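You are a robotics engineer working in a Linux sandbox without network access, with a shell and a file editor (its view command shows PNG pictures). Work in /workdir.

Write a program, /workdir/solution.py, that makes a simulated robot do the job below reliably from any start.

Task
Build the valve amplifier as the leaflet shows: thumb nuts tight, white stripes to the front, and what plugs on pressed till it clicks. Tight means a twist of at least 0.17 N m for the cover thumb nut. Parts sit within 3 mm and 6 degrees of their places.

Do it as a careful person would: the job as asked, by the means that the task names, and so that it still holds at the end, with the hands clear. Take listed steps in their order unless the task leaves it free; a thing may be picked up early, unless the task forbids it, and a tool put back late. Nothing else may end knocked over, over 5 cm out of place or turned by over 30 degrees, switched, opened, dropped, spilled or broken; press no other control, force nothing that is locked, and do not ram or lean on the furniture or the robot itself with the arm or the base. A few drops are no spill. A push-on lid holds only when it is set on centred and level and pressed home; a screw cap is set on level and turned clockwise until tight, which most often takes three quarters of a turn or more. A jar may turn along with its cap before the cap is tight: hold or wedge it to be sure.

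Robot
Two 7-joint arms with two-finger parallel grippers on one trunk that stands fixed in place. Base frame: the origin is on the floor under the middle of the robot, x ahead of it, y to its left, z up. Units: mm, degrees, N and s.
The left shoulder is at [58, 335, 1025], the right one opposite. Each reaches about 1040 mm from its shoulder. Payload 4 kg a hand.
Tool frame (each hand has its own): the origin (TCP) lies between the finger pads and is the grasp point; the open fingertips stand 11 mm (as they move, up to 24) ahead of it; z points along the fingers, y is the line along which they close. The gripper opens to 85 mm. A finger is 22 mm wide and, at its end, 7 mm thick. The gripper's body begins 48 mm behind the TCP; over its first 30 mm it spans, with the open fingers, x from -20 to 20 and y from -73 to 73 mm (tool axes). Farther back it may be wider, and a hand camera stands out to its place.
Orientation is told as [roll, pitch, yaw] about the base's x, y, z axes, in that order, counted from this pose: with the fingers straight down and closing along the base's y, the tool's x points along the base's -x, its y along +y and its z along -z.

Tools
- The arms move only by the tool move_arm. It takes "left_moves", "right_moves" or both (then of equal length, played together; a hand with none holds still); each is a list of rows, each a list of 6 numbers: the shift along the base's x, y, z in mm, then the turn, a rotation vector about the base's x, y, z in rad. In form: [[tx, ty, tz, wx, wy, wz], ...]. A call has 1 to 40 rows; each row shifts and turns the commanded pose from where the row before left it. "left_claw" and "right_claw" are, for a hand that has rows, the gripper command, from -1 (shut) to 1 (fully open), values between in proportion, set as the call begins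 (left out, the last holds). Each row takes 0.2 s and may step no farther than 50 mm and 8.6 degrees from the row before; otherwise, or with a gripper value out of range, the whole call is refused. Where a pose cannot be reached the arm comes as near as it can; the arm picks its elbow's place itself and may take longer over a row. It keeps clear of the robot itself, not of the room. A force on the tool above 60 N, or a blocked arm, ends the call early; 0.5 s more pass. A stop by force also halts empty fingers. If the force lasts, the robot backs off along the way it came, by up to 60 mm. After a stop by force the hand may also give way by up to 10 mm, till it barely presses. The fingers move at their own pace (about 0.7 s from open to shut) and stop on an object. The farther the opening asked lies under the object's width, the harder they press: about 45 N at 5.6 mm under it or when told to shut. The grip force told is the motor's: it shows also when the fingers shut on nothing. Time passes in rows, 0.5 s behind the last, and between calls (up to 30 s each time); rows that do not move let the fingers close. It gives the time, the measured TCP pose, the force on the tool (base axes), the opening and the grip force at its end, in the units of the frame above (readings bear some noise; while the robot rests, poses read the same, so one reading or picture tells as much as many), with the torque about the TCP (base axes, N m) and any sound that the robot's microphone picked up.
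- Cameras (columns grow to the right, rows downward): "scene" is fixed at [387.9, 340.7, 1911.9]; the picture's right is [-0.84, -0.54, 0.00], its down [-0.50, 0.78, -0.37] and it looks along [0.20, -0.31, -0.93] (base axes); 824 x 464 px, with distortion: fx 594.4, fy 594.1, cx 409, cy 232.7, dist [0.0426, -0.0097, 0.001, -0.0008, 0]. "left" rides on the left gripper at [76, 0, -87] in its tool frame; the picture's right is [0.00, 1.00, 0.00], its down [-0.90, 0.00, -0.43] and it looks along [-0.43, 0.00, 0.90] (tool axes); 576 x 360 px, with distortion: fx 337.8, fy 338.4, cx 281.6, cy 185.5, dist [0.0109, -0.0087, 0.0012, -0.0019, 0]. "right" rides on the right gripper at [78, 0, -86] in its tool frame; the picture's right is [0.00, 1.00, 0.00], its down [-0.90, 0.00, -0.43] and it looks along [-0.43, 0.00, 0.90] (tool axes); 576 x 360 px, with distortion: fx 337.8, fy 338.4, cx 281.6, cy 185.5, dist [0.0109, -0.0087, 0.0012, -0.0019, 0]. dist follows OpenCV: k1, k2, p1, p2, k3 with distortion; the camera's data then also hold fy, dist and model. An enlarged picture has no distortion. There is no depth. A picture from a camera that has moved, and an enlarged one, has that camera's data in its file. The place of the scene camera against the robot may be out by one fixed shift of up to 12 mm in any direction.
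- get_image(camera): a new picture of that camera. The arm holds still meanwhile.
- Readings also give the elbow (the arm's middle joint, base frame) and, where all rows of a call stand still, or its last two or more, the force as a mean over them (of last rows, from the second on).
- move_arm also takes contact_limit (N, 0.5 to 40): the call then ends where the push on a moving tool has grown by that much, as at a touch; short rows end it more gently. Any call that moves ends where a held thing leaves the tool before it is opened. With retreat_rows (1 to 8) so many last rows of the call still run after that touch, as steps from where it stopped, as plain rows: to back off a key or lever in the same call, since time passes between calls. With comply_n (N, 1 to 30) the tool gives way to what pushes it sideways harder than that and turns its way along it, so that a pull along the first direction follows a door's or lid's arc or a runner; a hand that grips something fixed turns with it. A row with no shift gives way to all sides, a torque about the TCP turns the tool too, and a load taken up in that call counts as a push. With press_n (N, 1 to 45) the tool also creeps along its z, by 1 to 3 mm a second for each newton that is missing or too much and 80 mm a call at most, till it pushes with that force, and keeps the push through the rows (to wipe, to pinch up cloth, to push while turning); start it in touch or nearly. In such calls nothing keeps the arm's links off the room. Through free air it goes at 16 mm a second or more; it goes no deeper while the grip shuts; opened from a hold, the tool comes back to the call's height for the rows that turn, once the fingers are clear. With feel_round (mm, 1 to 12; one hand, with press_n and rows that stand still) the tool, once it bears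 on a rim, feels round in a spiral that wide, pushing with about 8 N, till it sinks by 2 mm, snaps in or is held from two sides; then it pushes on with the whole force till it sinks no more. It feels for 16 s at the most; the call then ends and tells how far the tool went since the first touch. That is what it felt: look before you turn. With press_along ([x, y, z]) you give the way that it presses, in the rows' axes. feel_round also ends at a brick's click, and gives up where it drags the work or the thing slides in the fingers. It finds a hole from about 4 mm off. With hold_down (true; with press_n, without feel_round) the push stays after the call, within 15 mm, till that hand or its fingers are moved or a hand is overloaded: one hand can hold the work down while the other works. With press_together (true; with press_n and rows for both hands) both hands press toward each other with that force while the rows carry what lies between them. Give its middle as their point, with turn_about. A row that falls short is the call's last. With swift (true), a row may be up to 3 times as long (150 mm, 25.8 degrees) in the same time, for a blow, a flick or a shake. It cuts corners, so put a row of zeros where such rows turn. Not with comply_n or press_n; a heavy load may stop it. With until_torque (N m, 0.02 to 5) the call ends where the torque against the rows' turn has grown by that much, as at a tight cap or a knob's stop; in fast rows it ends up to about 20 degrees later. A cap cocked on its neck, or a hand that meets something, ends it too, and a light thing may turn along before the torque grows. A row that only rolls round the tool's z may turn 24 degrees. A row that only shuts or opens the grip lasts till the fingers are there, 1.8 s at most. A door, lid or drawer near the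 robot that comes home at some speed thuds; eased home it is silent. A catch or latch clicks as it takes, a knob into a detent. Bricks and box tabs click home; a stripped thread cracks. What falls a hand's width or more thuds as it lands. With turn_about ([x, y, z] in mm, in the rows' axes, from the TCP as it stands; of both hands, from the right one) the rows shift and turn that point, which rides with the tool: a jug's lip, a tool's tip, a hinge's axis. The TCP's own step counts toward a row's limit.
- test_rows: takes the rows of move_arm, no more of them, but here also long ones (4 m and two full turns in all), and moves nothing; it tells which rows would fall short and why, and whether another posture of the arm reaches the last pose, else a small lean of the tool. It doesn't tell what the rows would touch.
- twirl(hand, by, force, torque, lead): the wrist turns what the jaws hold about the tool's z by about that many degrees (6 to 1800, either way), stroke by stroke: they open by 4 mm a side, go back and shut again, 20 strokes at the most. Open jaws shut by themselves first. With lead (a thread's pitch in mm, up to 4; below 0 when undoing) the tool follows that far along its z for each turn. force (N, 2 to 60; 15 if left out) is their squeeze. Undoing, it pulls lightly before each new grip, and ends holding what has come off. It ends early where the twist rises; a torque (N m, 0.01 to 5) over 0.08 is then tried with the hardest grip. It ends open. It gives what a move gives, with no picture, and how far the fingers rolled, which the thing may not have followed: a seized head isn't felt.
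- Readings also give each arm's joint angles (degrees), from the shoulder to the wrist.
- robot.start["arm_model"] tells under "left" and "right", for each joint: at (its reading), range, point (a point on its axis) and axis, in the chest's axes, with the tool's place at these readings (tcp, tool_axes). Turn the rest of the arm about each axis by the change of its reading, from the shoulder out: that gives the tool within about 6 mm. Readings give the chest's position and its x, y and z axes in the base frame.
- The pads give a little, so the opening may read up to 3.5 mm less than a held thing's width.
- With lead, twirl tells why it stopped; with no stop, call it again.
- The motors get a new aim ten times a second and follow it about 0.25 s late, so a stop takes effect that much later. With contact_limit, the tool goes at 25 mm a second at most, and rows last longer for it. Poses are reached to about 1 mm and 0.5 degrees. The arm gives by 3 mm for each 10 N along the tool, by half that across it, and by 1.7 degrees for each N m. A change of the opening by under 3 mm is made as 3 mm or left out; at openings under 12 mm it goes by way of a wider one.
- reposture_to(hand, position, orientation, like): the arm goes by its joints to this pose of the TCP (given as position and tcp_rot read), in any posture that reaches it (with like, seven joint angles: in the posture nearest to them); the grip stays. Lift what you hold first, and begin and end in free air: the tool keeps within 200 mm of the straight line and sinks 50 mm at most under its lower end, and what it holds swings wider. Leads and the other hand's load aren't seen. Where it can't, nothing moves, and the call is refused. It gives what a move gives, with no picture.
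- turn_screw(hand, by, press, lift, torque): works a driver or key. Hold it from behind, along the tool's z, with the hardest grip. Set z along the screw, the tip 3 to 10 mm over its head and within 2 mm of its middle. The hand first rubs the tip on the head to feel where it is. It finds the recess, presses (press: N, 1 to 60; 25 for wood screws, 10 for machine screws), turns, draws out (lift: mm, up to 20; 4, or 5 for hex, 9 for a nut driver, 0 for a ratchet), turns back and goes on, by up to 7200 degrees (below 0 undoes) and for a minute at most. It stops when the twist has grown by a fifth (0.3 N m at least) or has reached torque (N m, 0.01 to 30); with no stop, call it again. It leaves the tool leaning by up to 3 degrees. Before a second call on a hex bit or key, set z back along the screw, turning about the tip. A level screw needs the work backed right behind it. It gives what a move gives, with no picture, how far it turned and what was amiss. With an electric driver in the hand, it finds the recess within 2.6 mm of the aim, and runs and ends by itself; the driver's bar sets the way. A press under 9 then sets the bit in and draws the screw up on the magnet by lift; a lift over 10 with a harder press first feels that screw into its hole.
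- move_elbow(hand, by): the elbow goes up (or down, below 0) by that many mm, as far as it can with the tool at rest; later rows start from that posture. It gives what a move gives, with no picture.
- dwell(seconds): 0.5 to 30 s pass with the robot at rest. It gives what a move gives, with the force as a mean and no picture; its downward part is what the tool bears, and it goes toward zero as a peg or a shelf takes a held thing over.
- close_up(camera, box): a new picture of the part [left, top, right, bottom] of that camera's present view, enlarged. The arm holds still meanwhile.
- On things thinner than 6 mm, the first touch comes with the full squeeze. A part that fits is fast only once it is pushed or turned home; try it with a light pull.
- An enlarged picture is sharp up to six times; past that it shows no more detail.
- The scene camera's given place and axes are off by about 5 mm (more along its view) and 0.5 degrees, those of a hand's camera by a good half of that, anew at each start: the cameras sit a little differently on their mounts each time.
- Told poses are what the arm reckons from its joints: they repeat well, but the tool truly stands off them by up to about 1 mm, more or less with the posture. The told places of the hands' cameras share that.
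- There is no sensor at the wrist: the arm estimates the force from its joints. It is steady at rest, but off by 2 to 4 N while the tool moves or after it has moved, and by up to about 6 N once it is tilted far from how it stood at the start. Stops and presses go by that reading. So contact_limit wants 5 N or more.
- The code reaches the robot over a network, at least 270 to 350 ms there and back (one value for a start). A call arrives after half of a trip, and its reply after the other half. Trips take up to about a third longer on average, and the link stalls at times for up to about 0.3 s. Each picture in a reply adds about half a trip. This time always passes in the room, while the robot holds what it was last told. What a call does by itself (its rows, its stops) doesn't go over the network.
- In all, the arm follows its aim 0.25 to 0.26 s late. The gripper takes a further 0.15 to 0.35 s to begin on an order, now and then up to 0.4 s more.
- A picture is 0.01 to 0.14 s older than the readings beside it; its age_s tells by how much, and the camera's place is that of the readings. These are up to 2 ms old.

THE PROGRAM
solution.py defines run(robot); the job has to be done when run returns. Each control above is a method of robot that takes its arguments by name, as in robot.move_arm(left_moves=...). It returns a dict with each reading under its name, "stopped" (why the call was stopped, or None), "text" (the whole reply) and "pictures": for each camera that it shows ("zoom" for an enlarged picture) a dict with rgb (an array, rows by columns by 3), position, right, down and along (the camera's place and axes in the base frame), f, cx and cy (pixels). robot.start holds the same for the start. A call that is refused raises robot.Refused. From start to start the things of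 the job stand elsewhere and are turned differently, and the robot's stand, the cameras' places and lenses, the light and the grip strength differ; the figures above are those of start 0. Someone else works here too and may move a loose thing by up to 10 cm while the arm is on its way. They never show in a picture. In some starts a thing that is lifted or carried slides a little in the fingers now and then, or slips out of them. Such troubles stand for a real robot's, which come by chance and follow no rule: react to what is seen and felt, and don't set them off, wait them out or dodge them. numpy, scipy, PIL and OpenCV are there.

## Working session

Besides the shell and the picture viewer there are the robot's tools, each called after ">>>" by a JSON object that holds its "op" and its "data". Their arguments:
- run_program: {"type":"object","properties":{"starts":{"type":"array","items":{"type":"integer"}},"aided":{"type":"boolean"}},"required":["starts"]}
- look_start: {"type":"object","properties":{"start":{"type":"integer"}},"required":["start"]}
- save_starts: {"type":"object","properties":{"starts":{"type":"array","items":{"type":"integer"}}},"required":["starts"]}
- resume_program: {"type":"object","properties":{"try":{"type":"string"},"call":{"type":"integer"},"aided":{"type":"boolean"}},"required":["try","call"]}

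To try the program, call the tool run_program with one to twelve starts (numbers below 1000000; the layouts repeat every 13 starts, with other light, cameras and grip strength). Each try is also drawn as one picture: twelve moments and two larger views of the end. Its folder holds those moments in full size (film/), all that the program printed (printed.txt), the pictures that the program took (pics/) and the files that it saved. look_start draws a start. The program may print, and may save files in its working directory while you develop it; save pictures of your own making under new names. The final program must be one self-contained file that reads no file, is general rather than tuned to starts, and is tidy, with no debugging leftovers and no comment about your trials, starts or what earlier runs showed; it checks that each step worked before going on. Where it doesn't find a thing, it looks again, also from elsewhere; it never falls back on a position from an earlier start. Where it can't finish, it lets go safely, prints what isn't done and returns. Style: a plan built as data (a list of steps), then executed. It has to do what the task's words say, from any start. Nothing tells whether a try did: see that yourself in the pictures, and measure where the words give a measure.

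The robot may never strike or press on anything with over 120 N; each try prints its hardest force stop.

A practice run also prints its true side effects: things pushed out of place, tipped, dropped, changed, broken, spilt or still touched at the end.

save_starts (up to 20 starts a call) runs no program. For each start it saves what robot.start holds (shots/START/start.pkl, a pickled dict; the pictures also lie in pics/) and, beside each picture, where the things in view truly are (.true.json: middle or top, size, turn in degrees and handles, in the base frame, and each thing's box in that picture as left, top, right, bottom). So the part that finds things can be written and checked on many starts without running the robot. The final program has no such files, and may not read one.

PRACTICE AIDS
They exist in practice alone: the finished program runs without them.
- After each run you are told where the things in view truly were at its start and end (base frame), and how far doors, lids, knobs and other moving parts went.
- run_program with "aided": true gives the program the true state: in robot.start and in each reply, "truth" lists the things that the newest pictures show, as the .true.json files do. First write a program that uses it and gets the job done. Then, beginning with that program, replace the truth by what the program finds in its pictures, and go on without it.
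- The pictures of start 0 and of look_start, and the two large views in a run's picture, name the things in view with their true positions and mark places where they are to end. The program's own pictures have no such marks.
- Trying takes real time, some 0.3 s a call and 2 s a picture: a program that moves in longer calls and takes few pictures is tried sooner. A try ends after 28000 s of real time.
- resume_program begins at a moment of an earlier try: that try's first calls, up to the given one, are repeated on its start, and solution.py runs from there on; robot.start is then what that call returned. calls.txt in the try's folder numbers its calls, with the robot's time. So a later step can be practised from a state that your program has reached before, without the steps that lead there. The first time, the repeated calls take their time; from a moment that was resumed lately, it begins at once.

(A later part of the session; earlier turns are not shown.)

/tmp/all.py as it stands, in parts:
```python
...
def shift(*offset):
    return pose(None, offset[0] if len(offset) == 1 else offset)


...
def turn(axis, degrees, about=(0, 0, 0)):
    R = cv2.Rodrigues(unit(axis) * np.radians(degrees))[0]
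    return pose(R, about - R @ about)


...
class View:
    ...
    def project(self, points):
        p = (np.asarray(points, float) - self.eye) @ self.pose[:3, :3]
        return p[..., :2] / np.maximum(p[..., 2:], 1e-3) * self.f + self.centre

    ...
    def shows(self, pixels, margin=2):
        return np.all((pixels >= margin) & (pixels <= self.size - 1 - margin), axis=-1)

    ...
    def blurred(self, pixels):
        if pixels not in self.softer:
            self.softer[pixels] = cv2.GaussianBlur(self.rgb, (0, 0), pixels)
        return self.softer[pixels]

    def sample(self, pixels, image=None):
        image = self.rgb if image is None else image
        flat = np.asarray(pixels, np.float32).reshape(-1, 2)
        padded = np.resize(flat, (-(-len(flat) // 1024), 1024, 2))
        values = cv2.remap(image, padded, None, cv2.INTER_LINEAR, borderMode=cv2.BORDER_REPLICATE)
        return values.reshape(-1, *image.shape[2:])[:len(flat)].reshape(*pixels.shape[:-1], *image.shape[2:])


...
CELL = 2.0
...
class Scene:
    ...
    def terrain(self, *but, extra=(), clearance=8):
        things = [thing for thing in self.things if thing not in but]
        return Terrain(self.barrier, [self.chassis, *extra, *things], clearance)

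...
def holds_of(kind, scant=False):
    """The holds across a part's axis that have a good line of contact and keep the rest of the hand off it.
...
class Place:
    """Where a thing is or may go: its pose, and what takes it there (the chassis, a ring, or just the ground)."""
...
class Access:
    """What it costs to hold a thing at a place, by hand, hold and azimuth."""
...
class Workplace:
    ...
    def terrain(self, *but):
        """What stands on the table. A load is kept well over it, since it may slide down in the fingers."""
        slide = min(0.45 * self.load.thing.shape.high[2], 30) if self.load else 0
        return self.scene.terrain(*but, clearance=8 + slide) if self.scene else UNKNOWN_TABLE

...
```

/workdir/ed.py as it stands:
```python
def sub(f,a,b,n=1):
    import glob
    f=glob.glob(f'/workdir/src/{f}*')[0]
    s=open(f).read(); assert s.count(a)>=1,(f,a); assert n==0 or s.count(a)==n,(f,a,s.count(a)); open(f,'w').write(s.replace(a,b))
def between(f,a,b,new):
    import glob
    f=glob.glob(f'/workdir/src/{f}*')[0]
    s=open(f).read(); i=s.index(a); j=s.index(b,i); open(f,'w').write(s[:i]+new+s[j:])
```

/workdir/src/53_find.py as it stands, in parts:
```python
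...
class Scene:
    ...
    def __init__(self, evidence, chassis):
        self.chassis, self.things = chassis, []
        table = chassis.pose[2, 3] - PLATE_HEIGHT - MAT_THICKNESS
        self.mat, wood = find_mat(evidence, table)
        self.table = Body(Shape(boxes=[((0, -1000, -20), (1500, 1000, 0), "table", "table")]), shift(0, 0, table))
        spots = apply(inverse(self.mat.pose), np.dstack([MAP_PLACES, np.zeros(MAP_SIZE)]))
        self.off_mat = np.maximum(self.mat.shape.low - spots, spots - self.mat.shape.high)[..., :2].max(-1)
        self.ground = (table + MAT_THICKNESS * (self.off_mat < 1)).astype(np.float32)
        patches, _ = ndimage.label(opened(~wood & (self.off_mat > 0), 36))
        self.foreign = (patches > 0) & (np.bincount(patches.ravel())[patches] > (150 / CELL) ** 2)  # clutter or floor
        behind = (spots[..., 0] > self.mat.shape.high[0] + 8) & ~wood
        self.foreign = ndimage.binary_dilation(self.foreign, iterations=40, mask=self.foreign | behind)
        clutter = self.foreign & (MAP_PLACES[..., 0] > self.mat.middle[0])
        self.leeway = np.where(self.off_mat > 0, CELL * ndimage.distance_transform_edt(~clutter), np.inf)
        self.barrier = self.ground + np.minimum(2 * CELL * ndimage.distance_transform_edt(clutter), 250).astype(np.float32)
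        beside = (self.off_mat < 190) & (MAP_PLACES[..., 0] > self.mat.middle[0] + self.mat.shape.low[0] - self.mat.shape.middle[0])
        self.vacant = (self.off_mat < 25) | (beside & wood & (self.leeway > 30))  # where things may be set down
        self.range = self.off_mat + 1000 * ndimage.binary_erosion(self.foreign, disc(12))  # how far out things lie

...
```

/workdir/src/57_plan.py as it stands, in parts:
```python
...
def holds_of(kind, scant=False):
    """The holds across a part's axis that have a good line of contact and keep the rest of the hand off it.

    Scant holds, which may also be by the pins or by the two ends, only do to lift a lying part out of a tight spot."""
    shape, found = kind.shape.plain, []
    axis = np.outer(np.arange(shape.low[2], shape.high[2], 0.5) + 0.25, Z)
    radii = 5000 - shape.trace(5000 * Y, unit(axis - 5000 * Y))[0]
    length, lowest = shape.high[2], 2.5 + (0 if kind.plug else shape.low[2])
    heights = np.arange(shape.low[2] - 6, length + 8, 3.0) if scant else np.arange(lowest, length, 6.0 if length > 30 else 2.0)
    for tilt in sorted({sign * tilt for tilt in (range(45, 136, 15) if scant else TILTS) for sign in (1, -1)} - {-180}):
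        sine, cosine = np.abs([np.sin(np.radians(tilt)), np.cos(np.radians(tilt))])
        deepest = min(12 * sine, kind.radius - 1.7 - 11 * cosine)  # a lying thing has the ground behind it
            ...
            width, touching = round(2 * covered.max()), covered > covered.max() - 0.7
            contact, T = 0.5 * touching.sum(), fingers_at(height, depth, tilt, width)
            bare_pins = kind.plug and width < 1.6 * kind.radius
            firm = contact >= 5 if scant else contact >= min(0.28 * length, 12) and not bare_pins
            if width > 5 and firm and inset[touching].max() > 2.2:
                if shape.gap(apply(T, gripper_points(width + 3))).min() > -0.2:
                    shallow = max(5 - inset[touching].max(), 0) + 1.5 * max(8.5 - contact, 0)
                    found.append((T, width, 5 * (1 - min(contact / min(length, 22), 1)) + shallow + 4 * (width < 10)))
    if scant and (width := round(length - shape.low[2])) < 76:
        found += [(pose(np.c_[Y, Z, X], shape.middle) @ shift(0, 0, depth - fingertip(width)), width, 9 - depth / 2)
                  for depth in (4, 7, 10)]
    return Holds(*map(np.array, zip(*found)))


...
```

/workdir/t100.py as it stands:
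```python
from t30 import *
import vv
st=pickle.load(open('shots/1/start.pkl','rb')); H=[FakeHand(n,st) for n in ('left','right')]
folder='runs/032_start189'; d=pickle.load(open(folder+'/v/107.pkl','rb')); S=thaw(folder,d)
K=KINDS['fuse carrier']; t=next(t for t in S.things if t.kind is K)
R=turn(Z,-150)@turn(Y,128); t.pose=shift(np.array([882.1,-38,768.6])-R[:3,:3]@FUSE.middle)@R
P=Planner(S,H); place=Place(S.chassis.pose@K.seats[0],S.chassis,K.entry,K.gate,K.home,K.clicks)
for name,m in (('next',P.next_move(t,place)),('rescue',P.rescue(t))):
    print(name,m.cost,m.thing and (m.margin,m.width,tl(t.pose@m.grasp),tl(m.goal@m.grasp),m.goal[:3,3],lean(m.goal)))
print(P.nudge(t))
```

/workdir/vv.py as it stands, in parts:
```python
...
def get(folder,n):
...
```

View /workdir/runs/032_start189/film.png

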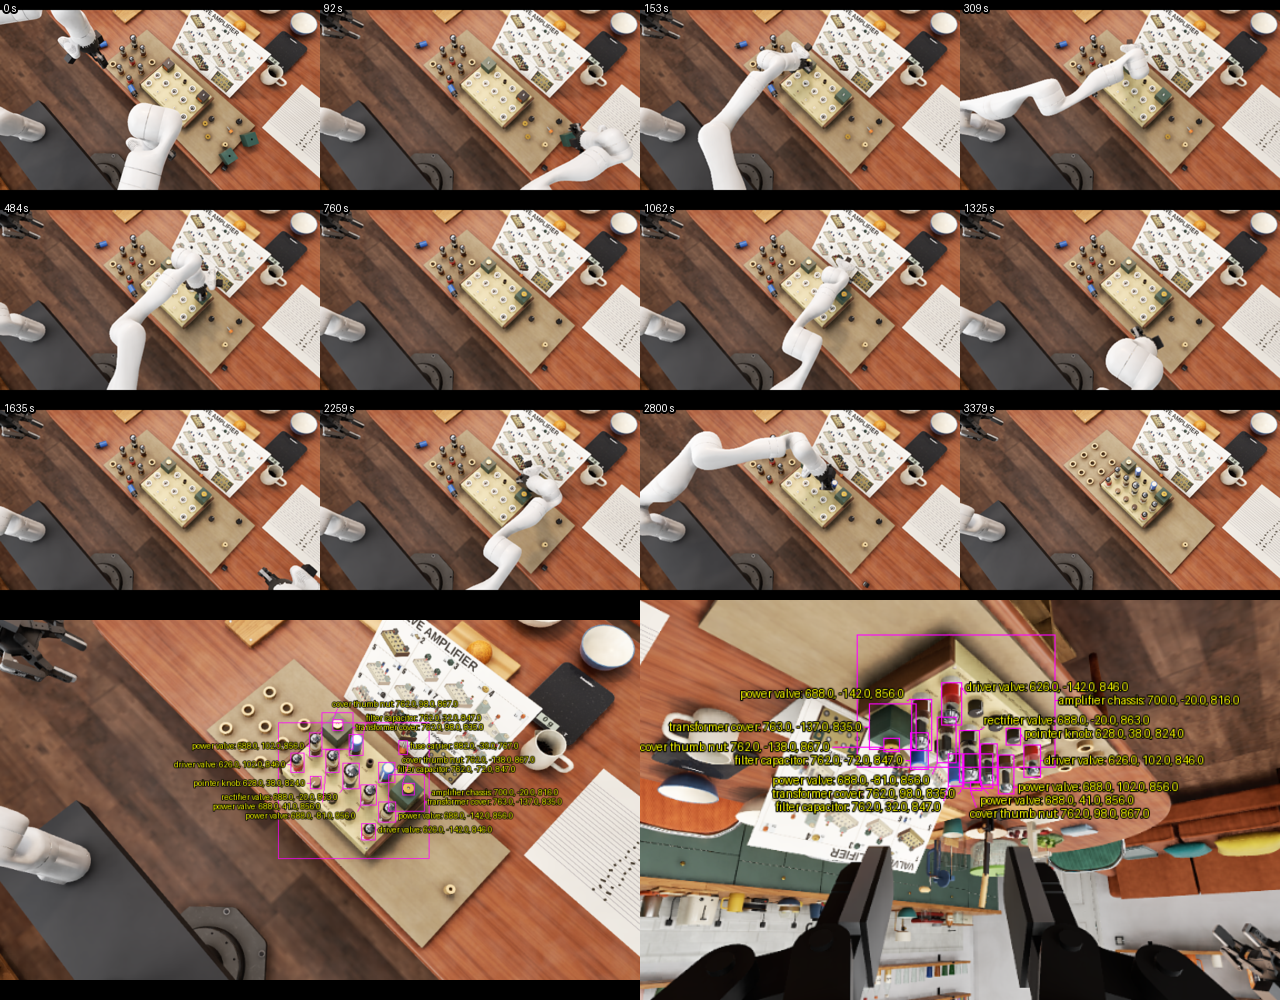

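```bash
cd /workdir; cat > t101.py <<'E'
from vv import *
folder='runs/032_start189'
V=[get(folder,n)[0] for n in (80,106,107)]
res=[]
for slope in range(10,75,3):
  for x0 in range(860,900,2):
    s,y=np.meshgrid(np.arange(12,70,1.),np.arange(-70,10,1.))
    P=np.dstack([x0+s*np.cos(np.radians(slope)),y,750+s*np.sin(np.radians(slope))])
    I=[v.sample(v.project(P),v.blurred(2)).mean(-1) for v in V]; ok=np.all([v.shows(v.project(P)) for v in V],0)
    c=np.corrcoef([i[ok] for i in I]); res.append((c[0,1]+c[0,2]+c[1,2],slope,x0,ok.mean()))
print(sorted(res)[::-1][:6])
E
OMP_NUM_THREADS=1 python3 t101.py | sed 's/np.float..//g'
```

```text
[((2.6299418592455654), 55, 882, (0.725646551724138)), ((2.629830658794179), 58, 884, (0.7129310344827586)), ((2.6235551117414335), 61, 886, (0.7008620689655173)), ((2.617690264387913), 64, 888, (0.6926724137931034)), ((2.6160628479445336), 70, 892, (0.6797413793103448)), ((2.6159283332853462), 52, 880, (0.7400862068965517))]
```

```bash
cd /workdir; python3 - <<'E'
from ed import *
sub('57','''    if scant and (width := round''','''    found += [(T @ turn(Z, skew), width + 4, cost + 5) for T, width, cost in found for skew in (-28, 28) if scant]
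    if scant and (width := round''')
sub('57','''    Scant holds, which may also be by the pins or by the two ends, only do to lift a lying part out of a tight spot."""''','''    Scant holds, which may also be askew, by the pins or by the two ends, only do to lift a part out of a tight spot."""''')
E
time OMP_NUM_THREADS=1 python3 t100.py; cat >> t100.py <<'E'
h=holds_of(K,scant=True); A=Access(H,K,h,Place(t.pose),S.terrain(t)); print(len(h.poses),(A.margins>0).sum(),A.least.min())
for dx in (-1,-2,-3):
    A=Access(H,K,h,Place(shift(dx,0,0)@t.pose),S.terrain(t)); print(dx,(A.margins>0).sum(),A.least.min())
E
OMP_NUM_THREADS=1 python3 t100.py | tail -4
```

```text
next inf None
rescue inf None
None
1029 0 inf
-1 0 inf
-2 0 inf
-3 3 inf
real	0m5.031s
user	0m4.717s
sys	0m0.303s
```

```bash
cd /workdir; python3 - <<'E'
from ed import *
sub('53','''np.minimum(2 * CELL * ndimage.distance_transform_edt(clutter), 250).astype(np.float32)''','''np.clip(2 * CELL * ndimage.distance_transform_edt(clutter) - 8, 0, 250).astype(np.float32)''')
sub('../t100' if 0 else '53','','') if 0 else None
E
sed -i 's/^K=KINDS/S.barrier=np.maximum(S.barrier-8,S.ground); K=KINDS/' t100.py; OMP_NUM_THREADS=1 python3 t100.py
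```

```text
next inf None
rescue inf None
(<t30.FakeHand object at 0x7fc5fe6e4910>, array([[  0.4,   0.9,   0.4, 877.1],
       [  0.6,  -0.5,   0.6, -46.7],
       [  0.7,   0. ,  -0.7, 802.1],
       [  0. ,   0. ,   0. ,   1. ]]), array([ -5.7, -21.3,   0. ]))
1029 10 inf
-1 14 16.176621940552717
-2 20 14.511473919158615
-3 35 14.350419234720174
```

```bash
cd /workdir && ls && cat build.sh final.sh cfg.txt && wc -l src/*.py && ./build.sh && wc solution.py && nproc
```

```text
__pycache__
all.sh
ba.py
both.sh
build.sh
cfg.txt
cview.py
data
dev.py
e1.py
e10.py
e2.py
e3.py
e4.py
e5.py
e6.py
e7.py
e8.py
e9.py
ed.py
final.sh
gview.py
held.py
lg.sh
lib0.py
mkheld.py
mkset.py
mkset_.py
mont.py
o1.txt
o2.txt
o3.txt
o4.txt
old
pics
runs
shots
solution.py
src
src_021
src_027
src_031
src_032
src_pre22
start0
sv.py
t1.py
t10.py
t100.py
t101.py
t11.py
t12.py
t13.py
t14.py
t15.py
t16.py
t17.py
t18.py
t19.py
t2.py
t20.py
t21.py
t22.py
t23.py
t24.py
t25.py
t3.py
t30.py
t31.py
t32.py
t4.py
t40.py
t41.py
t42.py
t43.py
t44.py
t45.py
t46.py
t5.py
t50.py
t51.py
t52.py
t53.py
t54.py
t55.py
t56.py
t57.py
t58.py
t59.py
t6.py
t60.py
t61.py
t62.py
t63.py
t64.py
t65.py
t66.py
t67.py
t68.py
t69.py
t7.py
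t70.py
t71.py
t72.py
t73.py
t74.py
t8.py
t80.py
t81.py
t82.py
t83.py
t84.py
t85.py
t86.py
t87.py
t88.py
t89.py
t9.py
t90.py
t91.py
t92.py
t93.py
t94.py
t95.py
t96.py
t97.py
t98.py
t99.py
tr.py
view
vv.py
wt.py
xlib.py
#!/bin/bash
cd /workdir; (cat src/*.py; echo "CFG = $(cat cfg.txt)") > solution.py; python3 -m py_compile solution.py && wc -l solution.py
#!/bin/bash
# the final program: without the dev file and the dev lines
cd /workdir; cat $(ls src/*.py | grep -v 90_dev) | grep -v '#DEV$' > solution.py; python3 -m py_compile solution.py && wc -l solution.py
dict(tries=12,limit=7500)
    99 src/10_geom.py
   244 src/20_shape.py
   160 src/30_parts.py
   193 src/40_view.py
   104 src/50_arm.py
    71 src/52_room.py
   441 src/53_find.py
   193 src/54_look.py
   251 src/55_hand.py
   348 src/57_plan.py
   214 src/60_work.py
   446 src/62_job.py
    64 src/90_dev.py
  2828 total
2829 solution.py
  2829  18550 153684 solution.py
2
```

```bash
cd /workdir && cat src/62_job.py
```

```text
# ---------------------------------------------------------------------------
# The job
# ---------------------------------------------------------------------------

TIGHT = 0.25  # N m: the twist that a thumb nut has to stand twice running, with a reserve over what is asked


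class Job(Workplace):
    def choose(self, kind, seat):
        """The next move toward getting a thing of this kind onto the seat."""
        best = NO_MOVE
        things = sorted(self.loose(kind), key=lambda thing: (distance(thing.pose, seat.pose) > 25, not thing.upright,
                                                            not thing.read, distance(thing.pose, seat.pose)))
        things = things[:1] if things and distance(things[0].pose, seat.pose) <= 25 else things
        for thing in things:
            best = min(best, self.planner.next_move(thing, seat), key=lambda move: move.cost)
            if best.cost < 16:
                return best
        if best.cost == np.inf or best.margin < 3:
            for thing in things if best is NO_MOVE else [best.thing]:
                clearing = self.planner.clearing_move(thing)
                if clearing.cost < np.inf:
                    return clearing
        for thing in things if best.cost == np.inf else ():
            best = min(best, self.planner.rescue(thing), key=lambda move: move.cost)
        if best.cost == np.inf:
            for thing in things:
                self.nudge(thing)
                self.miss(thing)
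            raise Trouble(f"no {kind.name} can be gripped" if things else f"no {kind.name} was found")
        return best

    def nudge(self, thing):
        """Draws a thing that can't be gripped toward where it can."""
        self.study(thing)
        if thing not in self.scene.things or not (plan := self.planner.nudge(thing)):
            return
        hand, tool, way = plan
        log('nudge', hand.name, thing.middle, round(lean(thing.pose)), 180 - round(lean(tool)), way)  #DEV
        self.hover(hand, tool, 0)
        hand.creep(raised(tool, 8))
        if hand.move(raised(tool, -10), step=2, contact_limit=7)["stopped"]:
            hand.push(9)
            hand.move(shift(way) @ hand.aim, step=4, press_n=9, press_along=[0, 0, -1])
            thing.pose = shift(way) @ thing.pose
        hand.rise(50)

    def room(self, thing, tool, width):
        return margins(tool[None], np.array([width]), self.terrain(thing))[0]

    def approach(self, kind, seat):
        """Plans a move and brings the hand over its thing, till a look from there bears the plan out."""
        studied = None
        for _ in range(7):
            if not self.loose(kind):
                self.hunt(kind)
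            move = self.choose(kind, seat)
            thing, hand, before = move.thing, move.hand, move.thing.pose
            informed = thing.read or move.place is not seat
            log('plan', thing.kind.name, thing.middle, round(lean(thing.pose)), hand.name, round(move.cost, 1), 'margin', move.margin, 'w', move.width, 'tilts', 180 - round(lean(thing.pose @ move.grasp)), 180 - round(lean(move.goal @ move.grasp)), 'to', move.goal[:3, 3], round(lean(move.goal)), move.place is seat)  #DEV
            if not thing.read and (move.place is seat if thing.kind.plug else thing.lying and lean(move.goal) < 45):
                self.study(studied := thing)
                continue
            self.hover(hand, thing.pose @ move.grasp, opening_for(move.width, move.margin), then=move.goal @ move.grasp)
            view = hand.picture(around(thing.middle, thing.shape.radius + 35))
            seen = shows_well(view, thing, self.scene.bodies(thing), 0.45)
            if seen and thing not in review(self.scene, [view], thing):
                hand.mishaps.append(hand.aim)
                self.miss(thing)
                continue
            if seen and thing.kind.shape is KNOB and thing.upright:
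                seen = read_stripe(view, thing, self.scene.bodies(thing))
            if not seen and thing is not studied:
                self.study(studied := thing)
            elif informed and angle_between(before, thing.pose) < 8:
                if self.room(thing, thing.pose @ move.grasp, move.width) >= min(move.margin, 5):
                    return move
        raise Trouble(f"the {kind.name} could not be made out")

    def touch_down(self, hand, thing):
        """Lowers fingertips that are just over the ground till they touch it, to get all the hold that a small thing gives."""
        def clearance():
            points = apply(hand.aim, gripper_points(round(hand.width)))
            return np.min(points[:, 2] - self.scene.floor(points))

        log('clearance', round(clearance(), 1))  #DEV
        if clearance() < 4.5:
            hand.move(raised(hand.aim, -14), step=2, contact_limit=7)
            hand.aim = hand.pose
            log('touched', round(clearance(), 1))  #DEV
            thing.pose = raised(thing.pose, np.clip(clearance(), -3, 0))

    def close_on(self, hand, thing, grasp, width):
        """Comes down around a thing and grips it. Gives it as a load."""
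        tool = thing.pose @ grasp
        hand.move(raised(tool, hand.aim[2, 3] - tool[2, 3]))
        if not hand.creep(tool):
            raise Trouble(f"the fingers met something on the way down to a {thing.kind.name}")
        view = hand.picture(around(thing.middle, thing.shape.radius + 8))
        shape, others = self.scene.ensemble(thing)
        fit = fit_edges([view], Body(shape, thing.pose), belief((1.5, 1.5, 0.7), (1, 1, 2)), others, (2.5, 1.5, 0.8), 1.5)
        share, likeness = sighting(view, thing, self.scene.bodies(thing))
        log('at grasp', round(fit.support, 2), fit.count, round(likeness, 1), motion(thing.pose, fit.pose, thing.middle) * [1, 1, 1, 57, 57, 57], 'hand off', apply(inverse(fit.pose @ grasp), hand.aim[:3, 3]))  #DEV
        if share > 0.3 and fit.support < (0.3 if likeness > -0.5 else 0.6):
            raise Trouble(f"the {thing.kind.name} is no longer between the fingers")
        thing.pose = fit.pose if fit.support > 0.45 else thing.pose
        if distance(hand.aim, thing.pose @ grasp) > 1.3:
            hand.creep(pose(hand.aim[:3, :3], (thing.pose @ grasp)[:3, 3]))
        if thing.lying and not thing.kind.plug:
            self.touch_down(hand, thing)
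        hand.grip(0)
        load = Load(hand, thing, squared(thing.kind, inverse(thing.pose) @ hand.aim), width)
        if not load.gripped:
            raise Trouble(f"the fingers did not close on the {thing.kind.name}")
        return load

    def pick(self, move):
        """Grips the thing of a move and lifts it."""
        thing, hand = move.thing, move.hand
        load = self.close_on(hand, thing, move.grasp, move.width)
        start = hand.aim
        for height, options in ((22, {}), (44, {"comply_n": 4})):  # what has clicked on takes a straight pull
            if hand.move(raised(start, height), step=11, **options)["stopped"]:
                break
            if hand.pose[2, 3] > start[2, 3] + 12:
                self.scene.things.remove(thing)
                self.load = load
                return
        else:
            hand.move(start, step=11, contact_limit=30)
        thing.pulls += load.gripped
        raise Trouble(f"the {thing.kind.name} did not come up")

    def line_up(self, place, goal):
        """Looks at the held thing and its place, and moves it to just over it. Gives how far it was off."""
        load, hand, thing = self.load, self.load.hand, self.load.thing
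        thing.pose = hand.aim @ inverse(load.grasp)
        view = hand.picture(np.vstack([around(thing.middle, thing.shape.radius), around(goal[:3, 3], 62)]))
        thing.pose = hand.aim @ inverse(load.grasp)
        load.confirm()
        if place.holder is self.scene.chassis:
            self.confirm_chassis(view, thing)
        elif place.holder:
            fit = self.scene.fit(place.holder, [view], extra=[thing])
            log('holder', round(fit.support, 2), fit.count, fit.pose[:3, 3] - place.holder.pose[:3, 3])  #DEV
            if fit.support > 0.45 and fit.count > 10:
                place.holder.pose = pose(place.holder.pose[:3, :3], fit.pose[:3, 3])
        backdrop = [body for body in self.scene.bodies() if body is not self.scene.table]  # foreign things lie on that
        fit = fit_held([view, *self.witness(place)], thing, backdrop)
        share, likeness = sighting(view, Body(thing.shape, fit.pose), backdrop)
        if fit.support < 0.3 and likeness < 1 and share > 0.1:
            raise Trouble(f"the {thing.kind.name} is not between the fingers as it was")
        thing.pose = fit.pose
        if thing.kind.shape is KNOB and thing.upright:
            read_stripe(view, thing, self.scene.bodies())
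        load.grasp, goal = inverse(thing.pose) @ hand.aim, place.now(goal)
        tool, height = goal @ load.grasp, place.entry + 4
        off = max(np.linalg.norm(apply(goal, z * Z)[:2] - apply(thing.pose, z * Z)[:2]) for z in (thing.shape.low[2], 20))
        log('line up', thing.pose[:3, 3] - goal[:3, 3], round(angle_between(thing.pose, goal), 1), round(off, 2))  #DEV
        if not self.room(thing, raised(tool, place.home + 1), load.width):
            raise Trouble(f"the {thing.kind.name} sits badly between the fingers")
        level = raised(tool, max(hand.aim[2, 3] - tool[2, 3], height))
        if not hand.creep(level, raised(tool, height)):
            raise Trouble(f"the {thing.kind.name} met something on its way")
        return off

    def height(self, goal):
        """How high the held thing is over its goal."""
        return self.load.hand.pose[2, 3] - (goal @ self.load.grasp)[2, 3]

    def lower(self, place, goal):
        """Lowers the held thing till it touches, and tells whether it went into its place."""
        for _ in range(2):
            self.load.hand.move(raised(goal @ self.load.grasp, place.home - 4), step=2 + place.entry // 20, contact_limit=7)
            self.load.confirm()
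            log('lowered', round(self.height(goal), 1))  #DEV
            if self.height(goal) < place.gate:
                return True
        return not place.holder

    def feel(self, place, goal):
        """Feels round for the place, on whose rim the held thing stands. Gives the goal where it sank, or None."""
        hand = self.load.hand
        hand.push(9, feel_round=4)
        self.load.confirm()
        log('felt', round(self.height(goal), 1), (hand.pose - goal @ self.load.grasp)[:2, 3])  #DEV
        found = shift(*(hand.pose - goal @ self.load.grasp)[:2, 3], 0) @ goal
        return found if self.height(goal) < place.entry - 3 and self.lower(place, found) else None

    def trued(self, place):
        """Whether the held thing, let in but not yet pressed, has its stripe to the front. It may have turned on its way.

        Unless its camera shows that a plug has, the hand lets go, looks at it from the front and grips it again."""
        load, hand, thing = self.load, self.load.hand, self.load.thing
        if self.link.clicked or not thing.kind.striped:
            return True
        thing.pose, others = hand.pose @ inverse(load.grasp), self.scene.bodies()
        view = hand.picture(around(thing.middle, thing.shape.radius + 8))
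        if not thing.kind.plug:
            read_stripe(view, thing, others)
            load.grasp = inverse(thing.pose) @ hand.aim
            log('trued knob', round(place.twist(thing.pose), 1))  #DEV
            return abs(place.twist(thing.pose)) < 3
        fit = fit_edges([view], thing, belief((2, 2, 0.3), 1, view.pose[:3, :3]), others, (1.5, 1, 0.6), 1.0)
        T, _ = side_stripe(view, thing.kind.shape, fit.pose, others)
        log('trued', T is not None and round(place.twist(T), 1))  #DEV
        if T is not None and abs(place.twist(T)) < 2:
            return True
        tool, opening = hand.aim, self.let_go(thing.pose)
        straight = self.check(hand, thing, place, 3)
        self.hover(hand, tool, opening)
        load.grasp = self.close_on(hand, thing, inverse(thing.pose) @ tool, load.width).grasp
        self.scene.things.remove(thing)
        self.load = load
        return straight

    def press(self):
        """Presses the held thing home, harder and harder, and tells whether it clicked."""
        hand = self.load.hand
        for force in (28, 37, 45):
            if not self.link.clicked:
                self.load.confirm()
                hand.push(force, comply_n=3)  # the arm's own side push would roll the thing between the pads
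        if not self.link.clicked and hand.reading("force")[2] > 30:
            hand.move(raised(hand.aim, -7), step=2)
        return self.link.clicked

    def put(self, place, planned):
        """Carries the held thing to its place, lets it in, and presses it home if it is to click. Gives its pose."""
        load, hand = self.load, self.load.hand
        tool = place.now(planned) @ load.grasp
        self.go(hand, raised(tool, max(place.entry + 15, self.terrain().headroom([tool], load.points)[0])))
        for _ in range(3):
            for look in range(3 if place.holder else 1):
                if self.line_up(place, planned) < 0.9 and look:
                    break
            self.link.clicked = False
            reached = goal = place.now(planned)
            if not self.lower(place, goal):
                reached = self.feel(place, goal) if -6.5 < self.height(goal) - place.entry < 4 else None
            if reached is not None and (not place.clicks or self.trued(place) and self.press()):
                return reached
            hand.ease_off()
            if not hand.rise(max(place.entry + 8 - self.height(goal), 12)):
                return goal  # only its place can hold it down
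        raise Trouble(f"the {load.thing.kind.name} did not go into its place")

    def let_go(self, goal):
        """Opens the fingers and draws the hand up. The thing stays at the goal. Gives the opening."""
        hand, thing, width = self.load.hand, self.load.thing, self.load.width
        hand.ease_off()
        opening = opening_for(width, max(self.room(thing, hand.pose, width), 2))
        hand.grip(opening)
        self.load, thing.pose = None, goal
        self.scene.things.append(thing)
        hand.rise(max(25, self.terrain().headroom([hand.aim], gripper_points(opening))[0]))
        return opening

    def check(self, hand, thing, place, slack=4.5):
        """Whether a thing sits in its place, turned by less than the slack. It takes two looks to find that it doesn't."""
        twists = []
        for bearing in (None, 0, 35, -35):
            if bearing is not None:
                front = direction(heading(-self.scene.chassis.pose[:3, 1]) + bearing, 32)
                if not (hand := self.look_from(apply(thing.pose, 20 * Z), front, 260)):
                    continue
            view, others = hand.picture(around(thing.middle, thing.shape.radius + 35)), self.scene.bodies(thing)
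            self.confirm_chassis(view)
            fit = fit_edges([view], thing, belief(1.5, (1.5, 1.5, 3)), others, (2.5, 1.5, 0.8), 1.5)
            level = twist(np.r_[0, 0, 0, swing(fit.pose[:3, 2], Z)], apply(fit.pose, thing.shape.middle)) @ fit.pose
            T = find_stripe(view, thing.kind.shape, level, others) if thing.kind.striped else level
            off = np.linalg.norm((level - place.now(place.pose))[:2, 3])
            log('check', thing.kind.name, T is not None, round(fit.support, 2), fit.count, (level - place.now(place.pose))[:3, 3], round(lean(fit.pose), 1), T is not None and round(wrap(place.twist(T), thing.kind.period), 1))  #DEV
            sits = fit.support > 0.35 and off < 3 and lean(fit.pose) < 5
            if T is not None and fit.support > 0.35:
                twists.append(wrap(place.twist(T), thing.kind.period) * (thing.kind.period > 15))
                thing.pose = thing.pose @ turn(Z, thing.kind.striped * (np.mean(twists) - place.twist(thing.pose)))
                sits = sits and abs(np.mean(twists)) < slack + len(twists) - 1
                if sits or len(twists) > 1:
                    return sits
        return sits and thing.kind.plug and not twists  # a plug's key has let it in only the right way round

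    def mount(self, kind, seat):
        """Makes the next move toward having a thing of this kind on the seat. Tells whether it now sits there."""
        place = Place(self.scene.chassis.pose @ seat, self.scene.chassis, kind.entry, kind.gate, kind.home, kind.clicks)
        for thing in self.loose(kind):
            if thing.pulls > 1 and distance(thing.pose, place.pose) < 8:
                print(f"not done well: a {kind.name} may sit askew, and does not come off again")
                thing.mounted = True
                return True
        if not (thing := self.scene.seated(seat)):
            move = self.approach(kind, place)
            self.pick(move)
            thing, goal = move.thing, self.put(move.place, move.goal)
            self.let_go(raised(goal, 0 if self.link.clicked else move.place.home))
            thing.mounted = move.place is place and self.link.clicked == kind.clicks
            thing.detours += move.place is not place
        thing.mounted = thing.mounted and self.check(self.hand_near(thing), thing, place)
        thing.stripe_seen = thing.stripe_seen and (thing.mounted or not thing.kind.plug)
        return thing.mounted

    def hand_near(self, thing):
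        """A hand whose camera is at a thing."""
        hand = min(self.hands, key=lambda hand: distance(hand.pose, thing.pose))
        return hand if hand.sees(thing.middle, 350) else self.look_from(thing.middle, direction(180, 15), 260) or hand

    def tighten(self, kind, seat):
        """Turns the thumb nut on this seat clockwise, stroke by stroke. Tells whether it is tight."""
        if not (nut := self.scene.seated(seat)):
            self.mount(kind, seat)
            return False
        hand, hold, first, sweep = self.planner.strokes(nut, self.scene.chassis.pose @ seat)
        log('strokes', hand.name, 180 - round(lean(hold)), first, sweep)  #DEV

        def tool(yaw, height):
            return shift(apply(self.scene.chassis.pose @ seat, height * Z)) @ turn(Z, yaw) @ hold

        def arc(start, end, height, pace=22):
            return [tool(yaw, height) for yaw in np.linspace(start, end, int(abs(end - start) / pace) + 2)[1:]]

        yaw, twists, balked = first - sweep / 2, [0], [False]
        self.use(hand)
        self.go(hand, tool(yaw, 40), HALF_OPEN)
        view = hand.picture(around(nut.middle, 70))
        self.confirm_chassis(view)
        if sighting(view, nut, self.scene.bodies(nut))[1] < 0:
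            nut.mounted = False
            raise Trouble("a thumb nut is not on its stud")
        hand.move(tool(yaw, 40))
        hand.creep(tool(yaw, 1.5))
        for _ in range(32):
            hand.follow(arc(yaw, first, 1.5), swift=True)
            if hand.off(tool(first, 1.5), 3.5):
                raise Trouble("the hand did not get round a thumb nut")
            hand.grip(0)
            if hand.width < 18:
                raise Trouble("the fingers did not close on a thumb nut")
            gently = any(balked[-2:])  # a brisk stroke on a tight nut would slip off it and drag the chassis
            yaw = first - (min(sweep - 5, 45) if gently else sweep - 5)
            stopped = hand.follow(arc(first, yaw, 0.5, 4 if gently else 22), swift=not gently,
                                  until_torque=0.65 if gently else 0.55)["stopped"]
            if stopped:
                yaw = yaw - 5 + (heading(hand.pose[:3, 1]) - heading(tool(yaw, 0)[:3, 1]) + 20) % 360 - 20
                hand.follow([tool(yaw, 0.5)] * 3)
            held = hand.reading("wrist_torque")[2]  # the joints' friction is in this, and stays when the fingers open
            hand.grip(HALF_OPEN)
            twists.append(held - hand.reading("wrist_torque")[2])
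            balked.append(bool(stopped) or twists[-1] > TIGHT)
            log('stroke', round(first - yaw), held, round(twists[-1], 2))  #DEV
            if min(twists[-2:]) > TIGHT:
                nut.pose = self.scene.chassis.pose @ seat
                return hand.rise(40)
        raise Trouble("a thumb nut did not get tight")

    def recover(self):
        """After a trouble: frees the hands, sets down what one still holds, and looks for what got lost."""
        load = self.load
        self.link.call("dwell", seconds=1.5)
        for hand in self.hands:
            hand.aim = hand.pose
            hand.mishaps.append(hand.aim)
            hand.ease_off()
            if hand.reading("grasp_force") > 8 and not (load and load.hand is hand):
                hand.grip(max(hand.width + 14, HALF_OPEN))
        if not load:
            return
        hand, thing = load.hand, load.thing
        load.troubles += 1
        thing.stripe_seen = False
        if load.gripped and not hand.rise(20):
            return self.let_go(hand.pose @ inverse(load.grasp))
        if load.gripped and load.troubles < 3 and (way := self.planner.way_down(hand, thing, load.grasp, load.width)):
            return self.let_go(self.put(*way))
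        thing.pose = hand.pose @ inverse(load.grasp)
        if hand.width > 2.5:
            spots = self.planner.roomy_spots(thing, self.terrain()) if load.troubles < 6 else []
            poses = [shift(spot + 60 * Z - thing.middle) @ hand.pose for spot in spots]
            if poses := [T for T in poses if hand.arm.postures([T])[1].max() > 12]:
                over = poses[load.troubles // 4 % len(poses)]
                self.go(hand, raised(over, self.terrain().headroom([over], load.points)[0]))
            hand.move(raised(hand.aim, -200), step=5, contact_limit=7)
            thing.pose = hand.pose @ inverse(load.grasp)
        hand.grip(min(max(hand.width, load.width) + 12, 85))
        self.load = None
        hand.rise(60)
        self.hunt(thing.kind, np.r_[thing.middle[:2], self.scene.floor(thing.middle[None]) + 10])

    def attempt(self, action, *arguments):
        """What the action gives, or None after a trouble."""
        try:
            if self.troubled:
                self.recover()
            self.troubled = False
            return action(self, *arguments)
        except (Trouble, ValueError) as trouble:
            log(traceback.format_exc() if isinstance(trouble, ValueError) else '')  #DEV
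            print(f"  {trouble}")
            self.troubled = True

    def carry_out(self, step):
        """Tries a step till it is done, and tells whether it is."""
        for hand in self.hands:
            hand.mishaps.clear()
        return any(self.attempt(step.action, *step.arguments) for _ in range(step.tries))

    def withdraw(self):
        """Takes both hands clear of the work."""
        for hand in sorted(self.hands, key=lambda hand: hand.parked):
            self.park(hand)
        return True


@dataclass
class Step:
    name: str
    action: object  # a method of the job that tells whether the step is done
    arguments: tuple = ()
    tries: int = 20


def make_plan():
    """The steps of the leaflet, in its order."""
    plan = [Step("find the chassis and the parts", Job.survey, tries=3)]
    for kind in KINDS.values():
        for number, seat in enumerate(kind.seats, 1):
            plan.append(Step(f"put on {kind.name} {number}", Job.mount, (kind, seat)))
            if kind.shape is NUT:
                plan.append(Step(f"tighten {kind.name} {number}", Job.tighten, (kind, seat), tries=6))
    return plan


def run(robot):
    job, plan = Job(robot), make_plan()
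    plan = begin(job, plan)  #DEV
    for number, step in enumerate(plan):
        if not job.carry_out(step):
            print("FAILED", step.name); DEV['failed'] = DEV.get('failed', 0) + 1  #DEV
            if DEV['failed'] < 2: continue  #DEV
            print("not done:", ", ".join(left.name for left in plan[number:]))
            break
        print("done:", step.name)
        checkpoint(job, plan[number + 1:])  #DEV
    if not job.carry_out(Step("take the hands clear", Job.withdraw, tries=8)):
        print("not done: take the hands clear")
```

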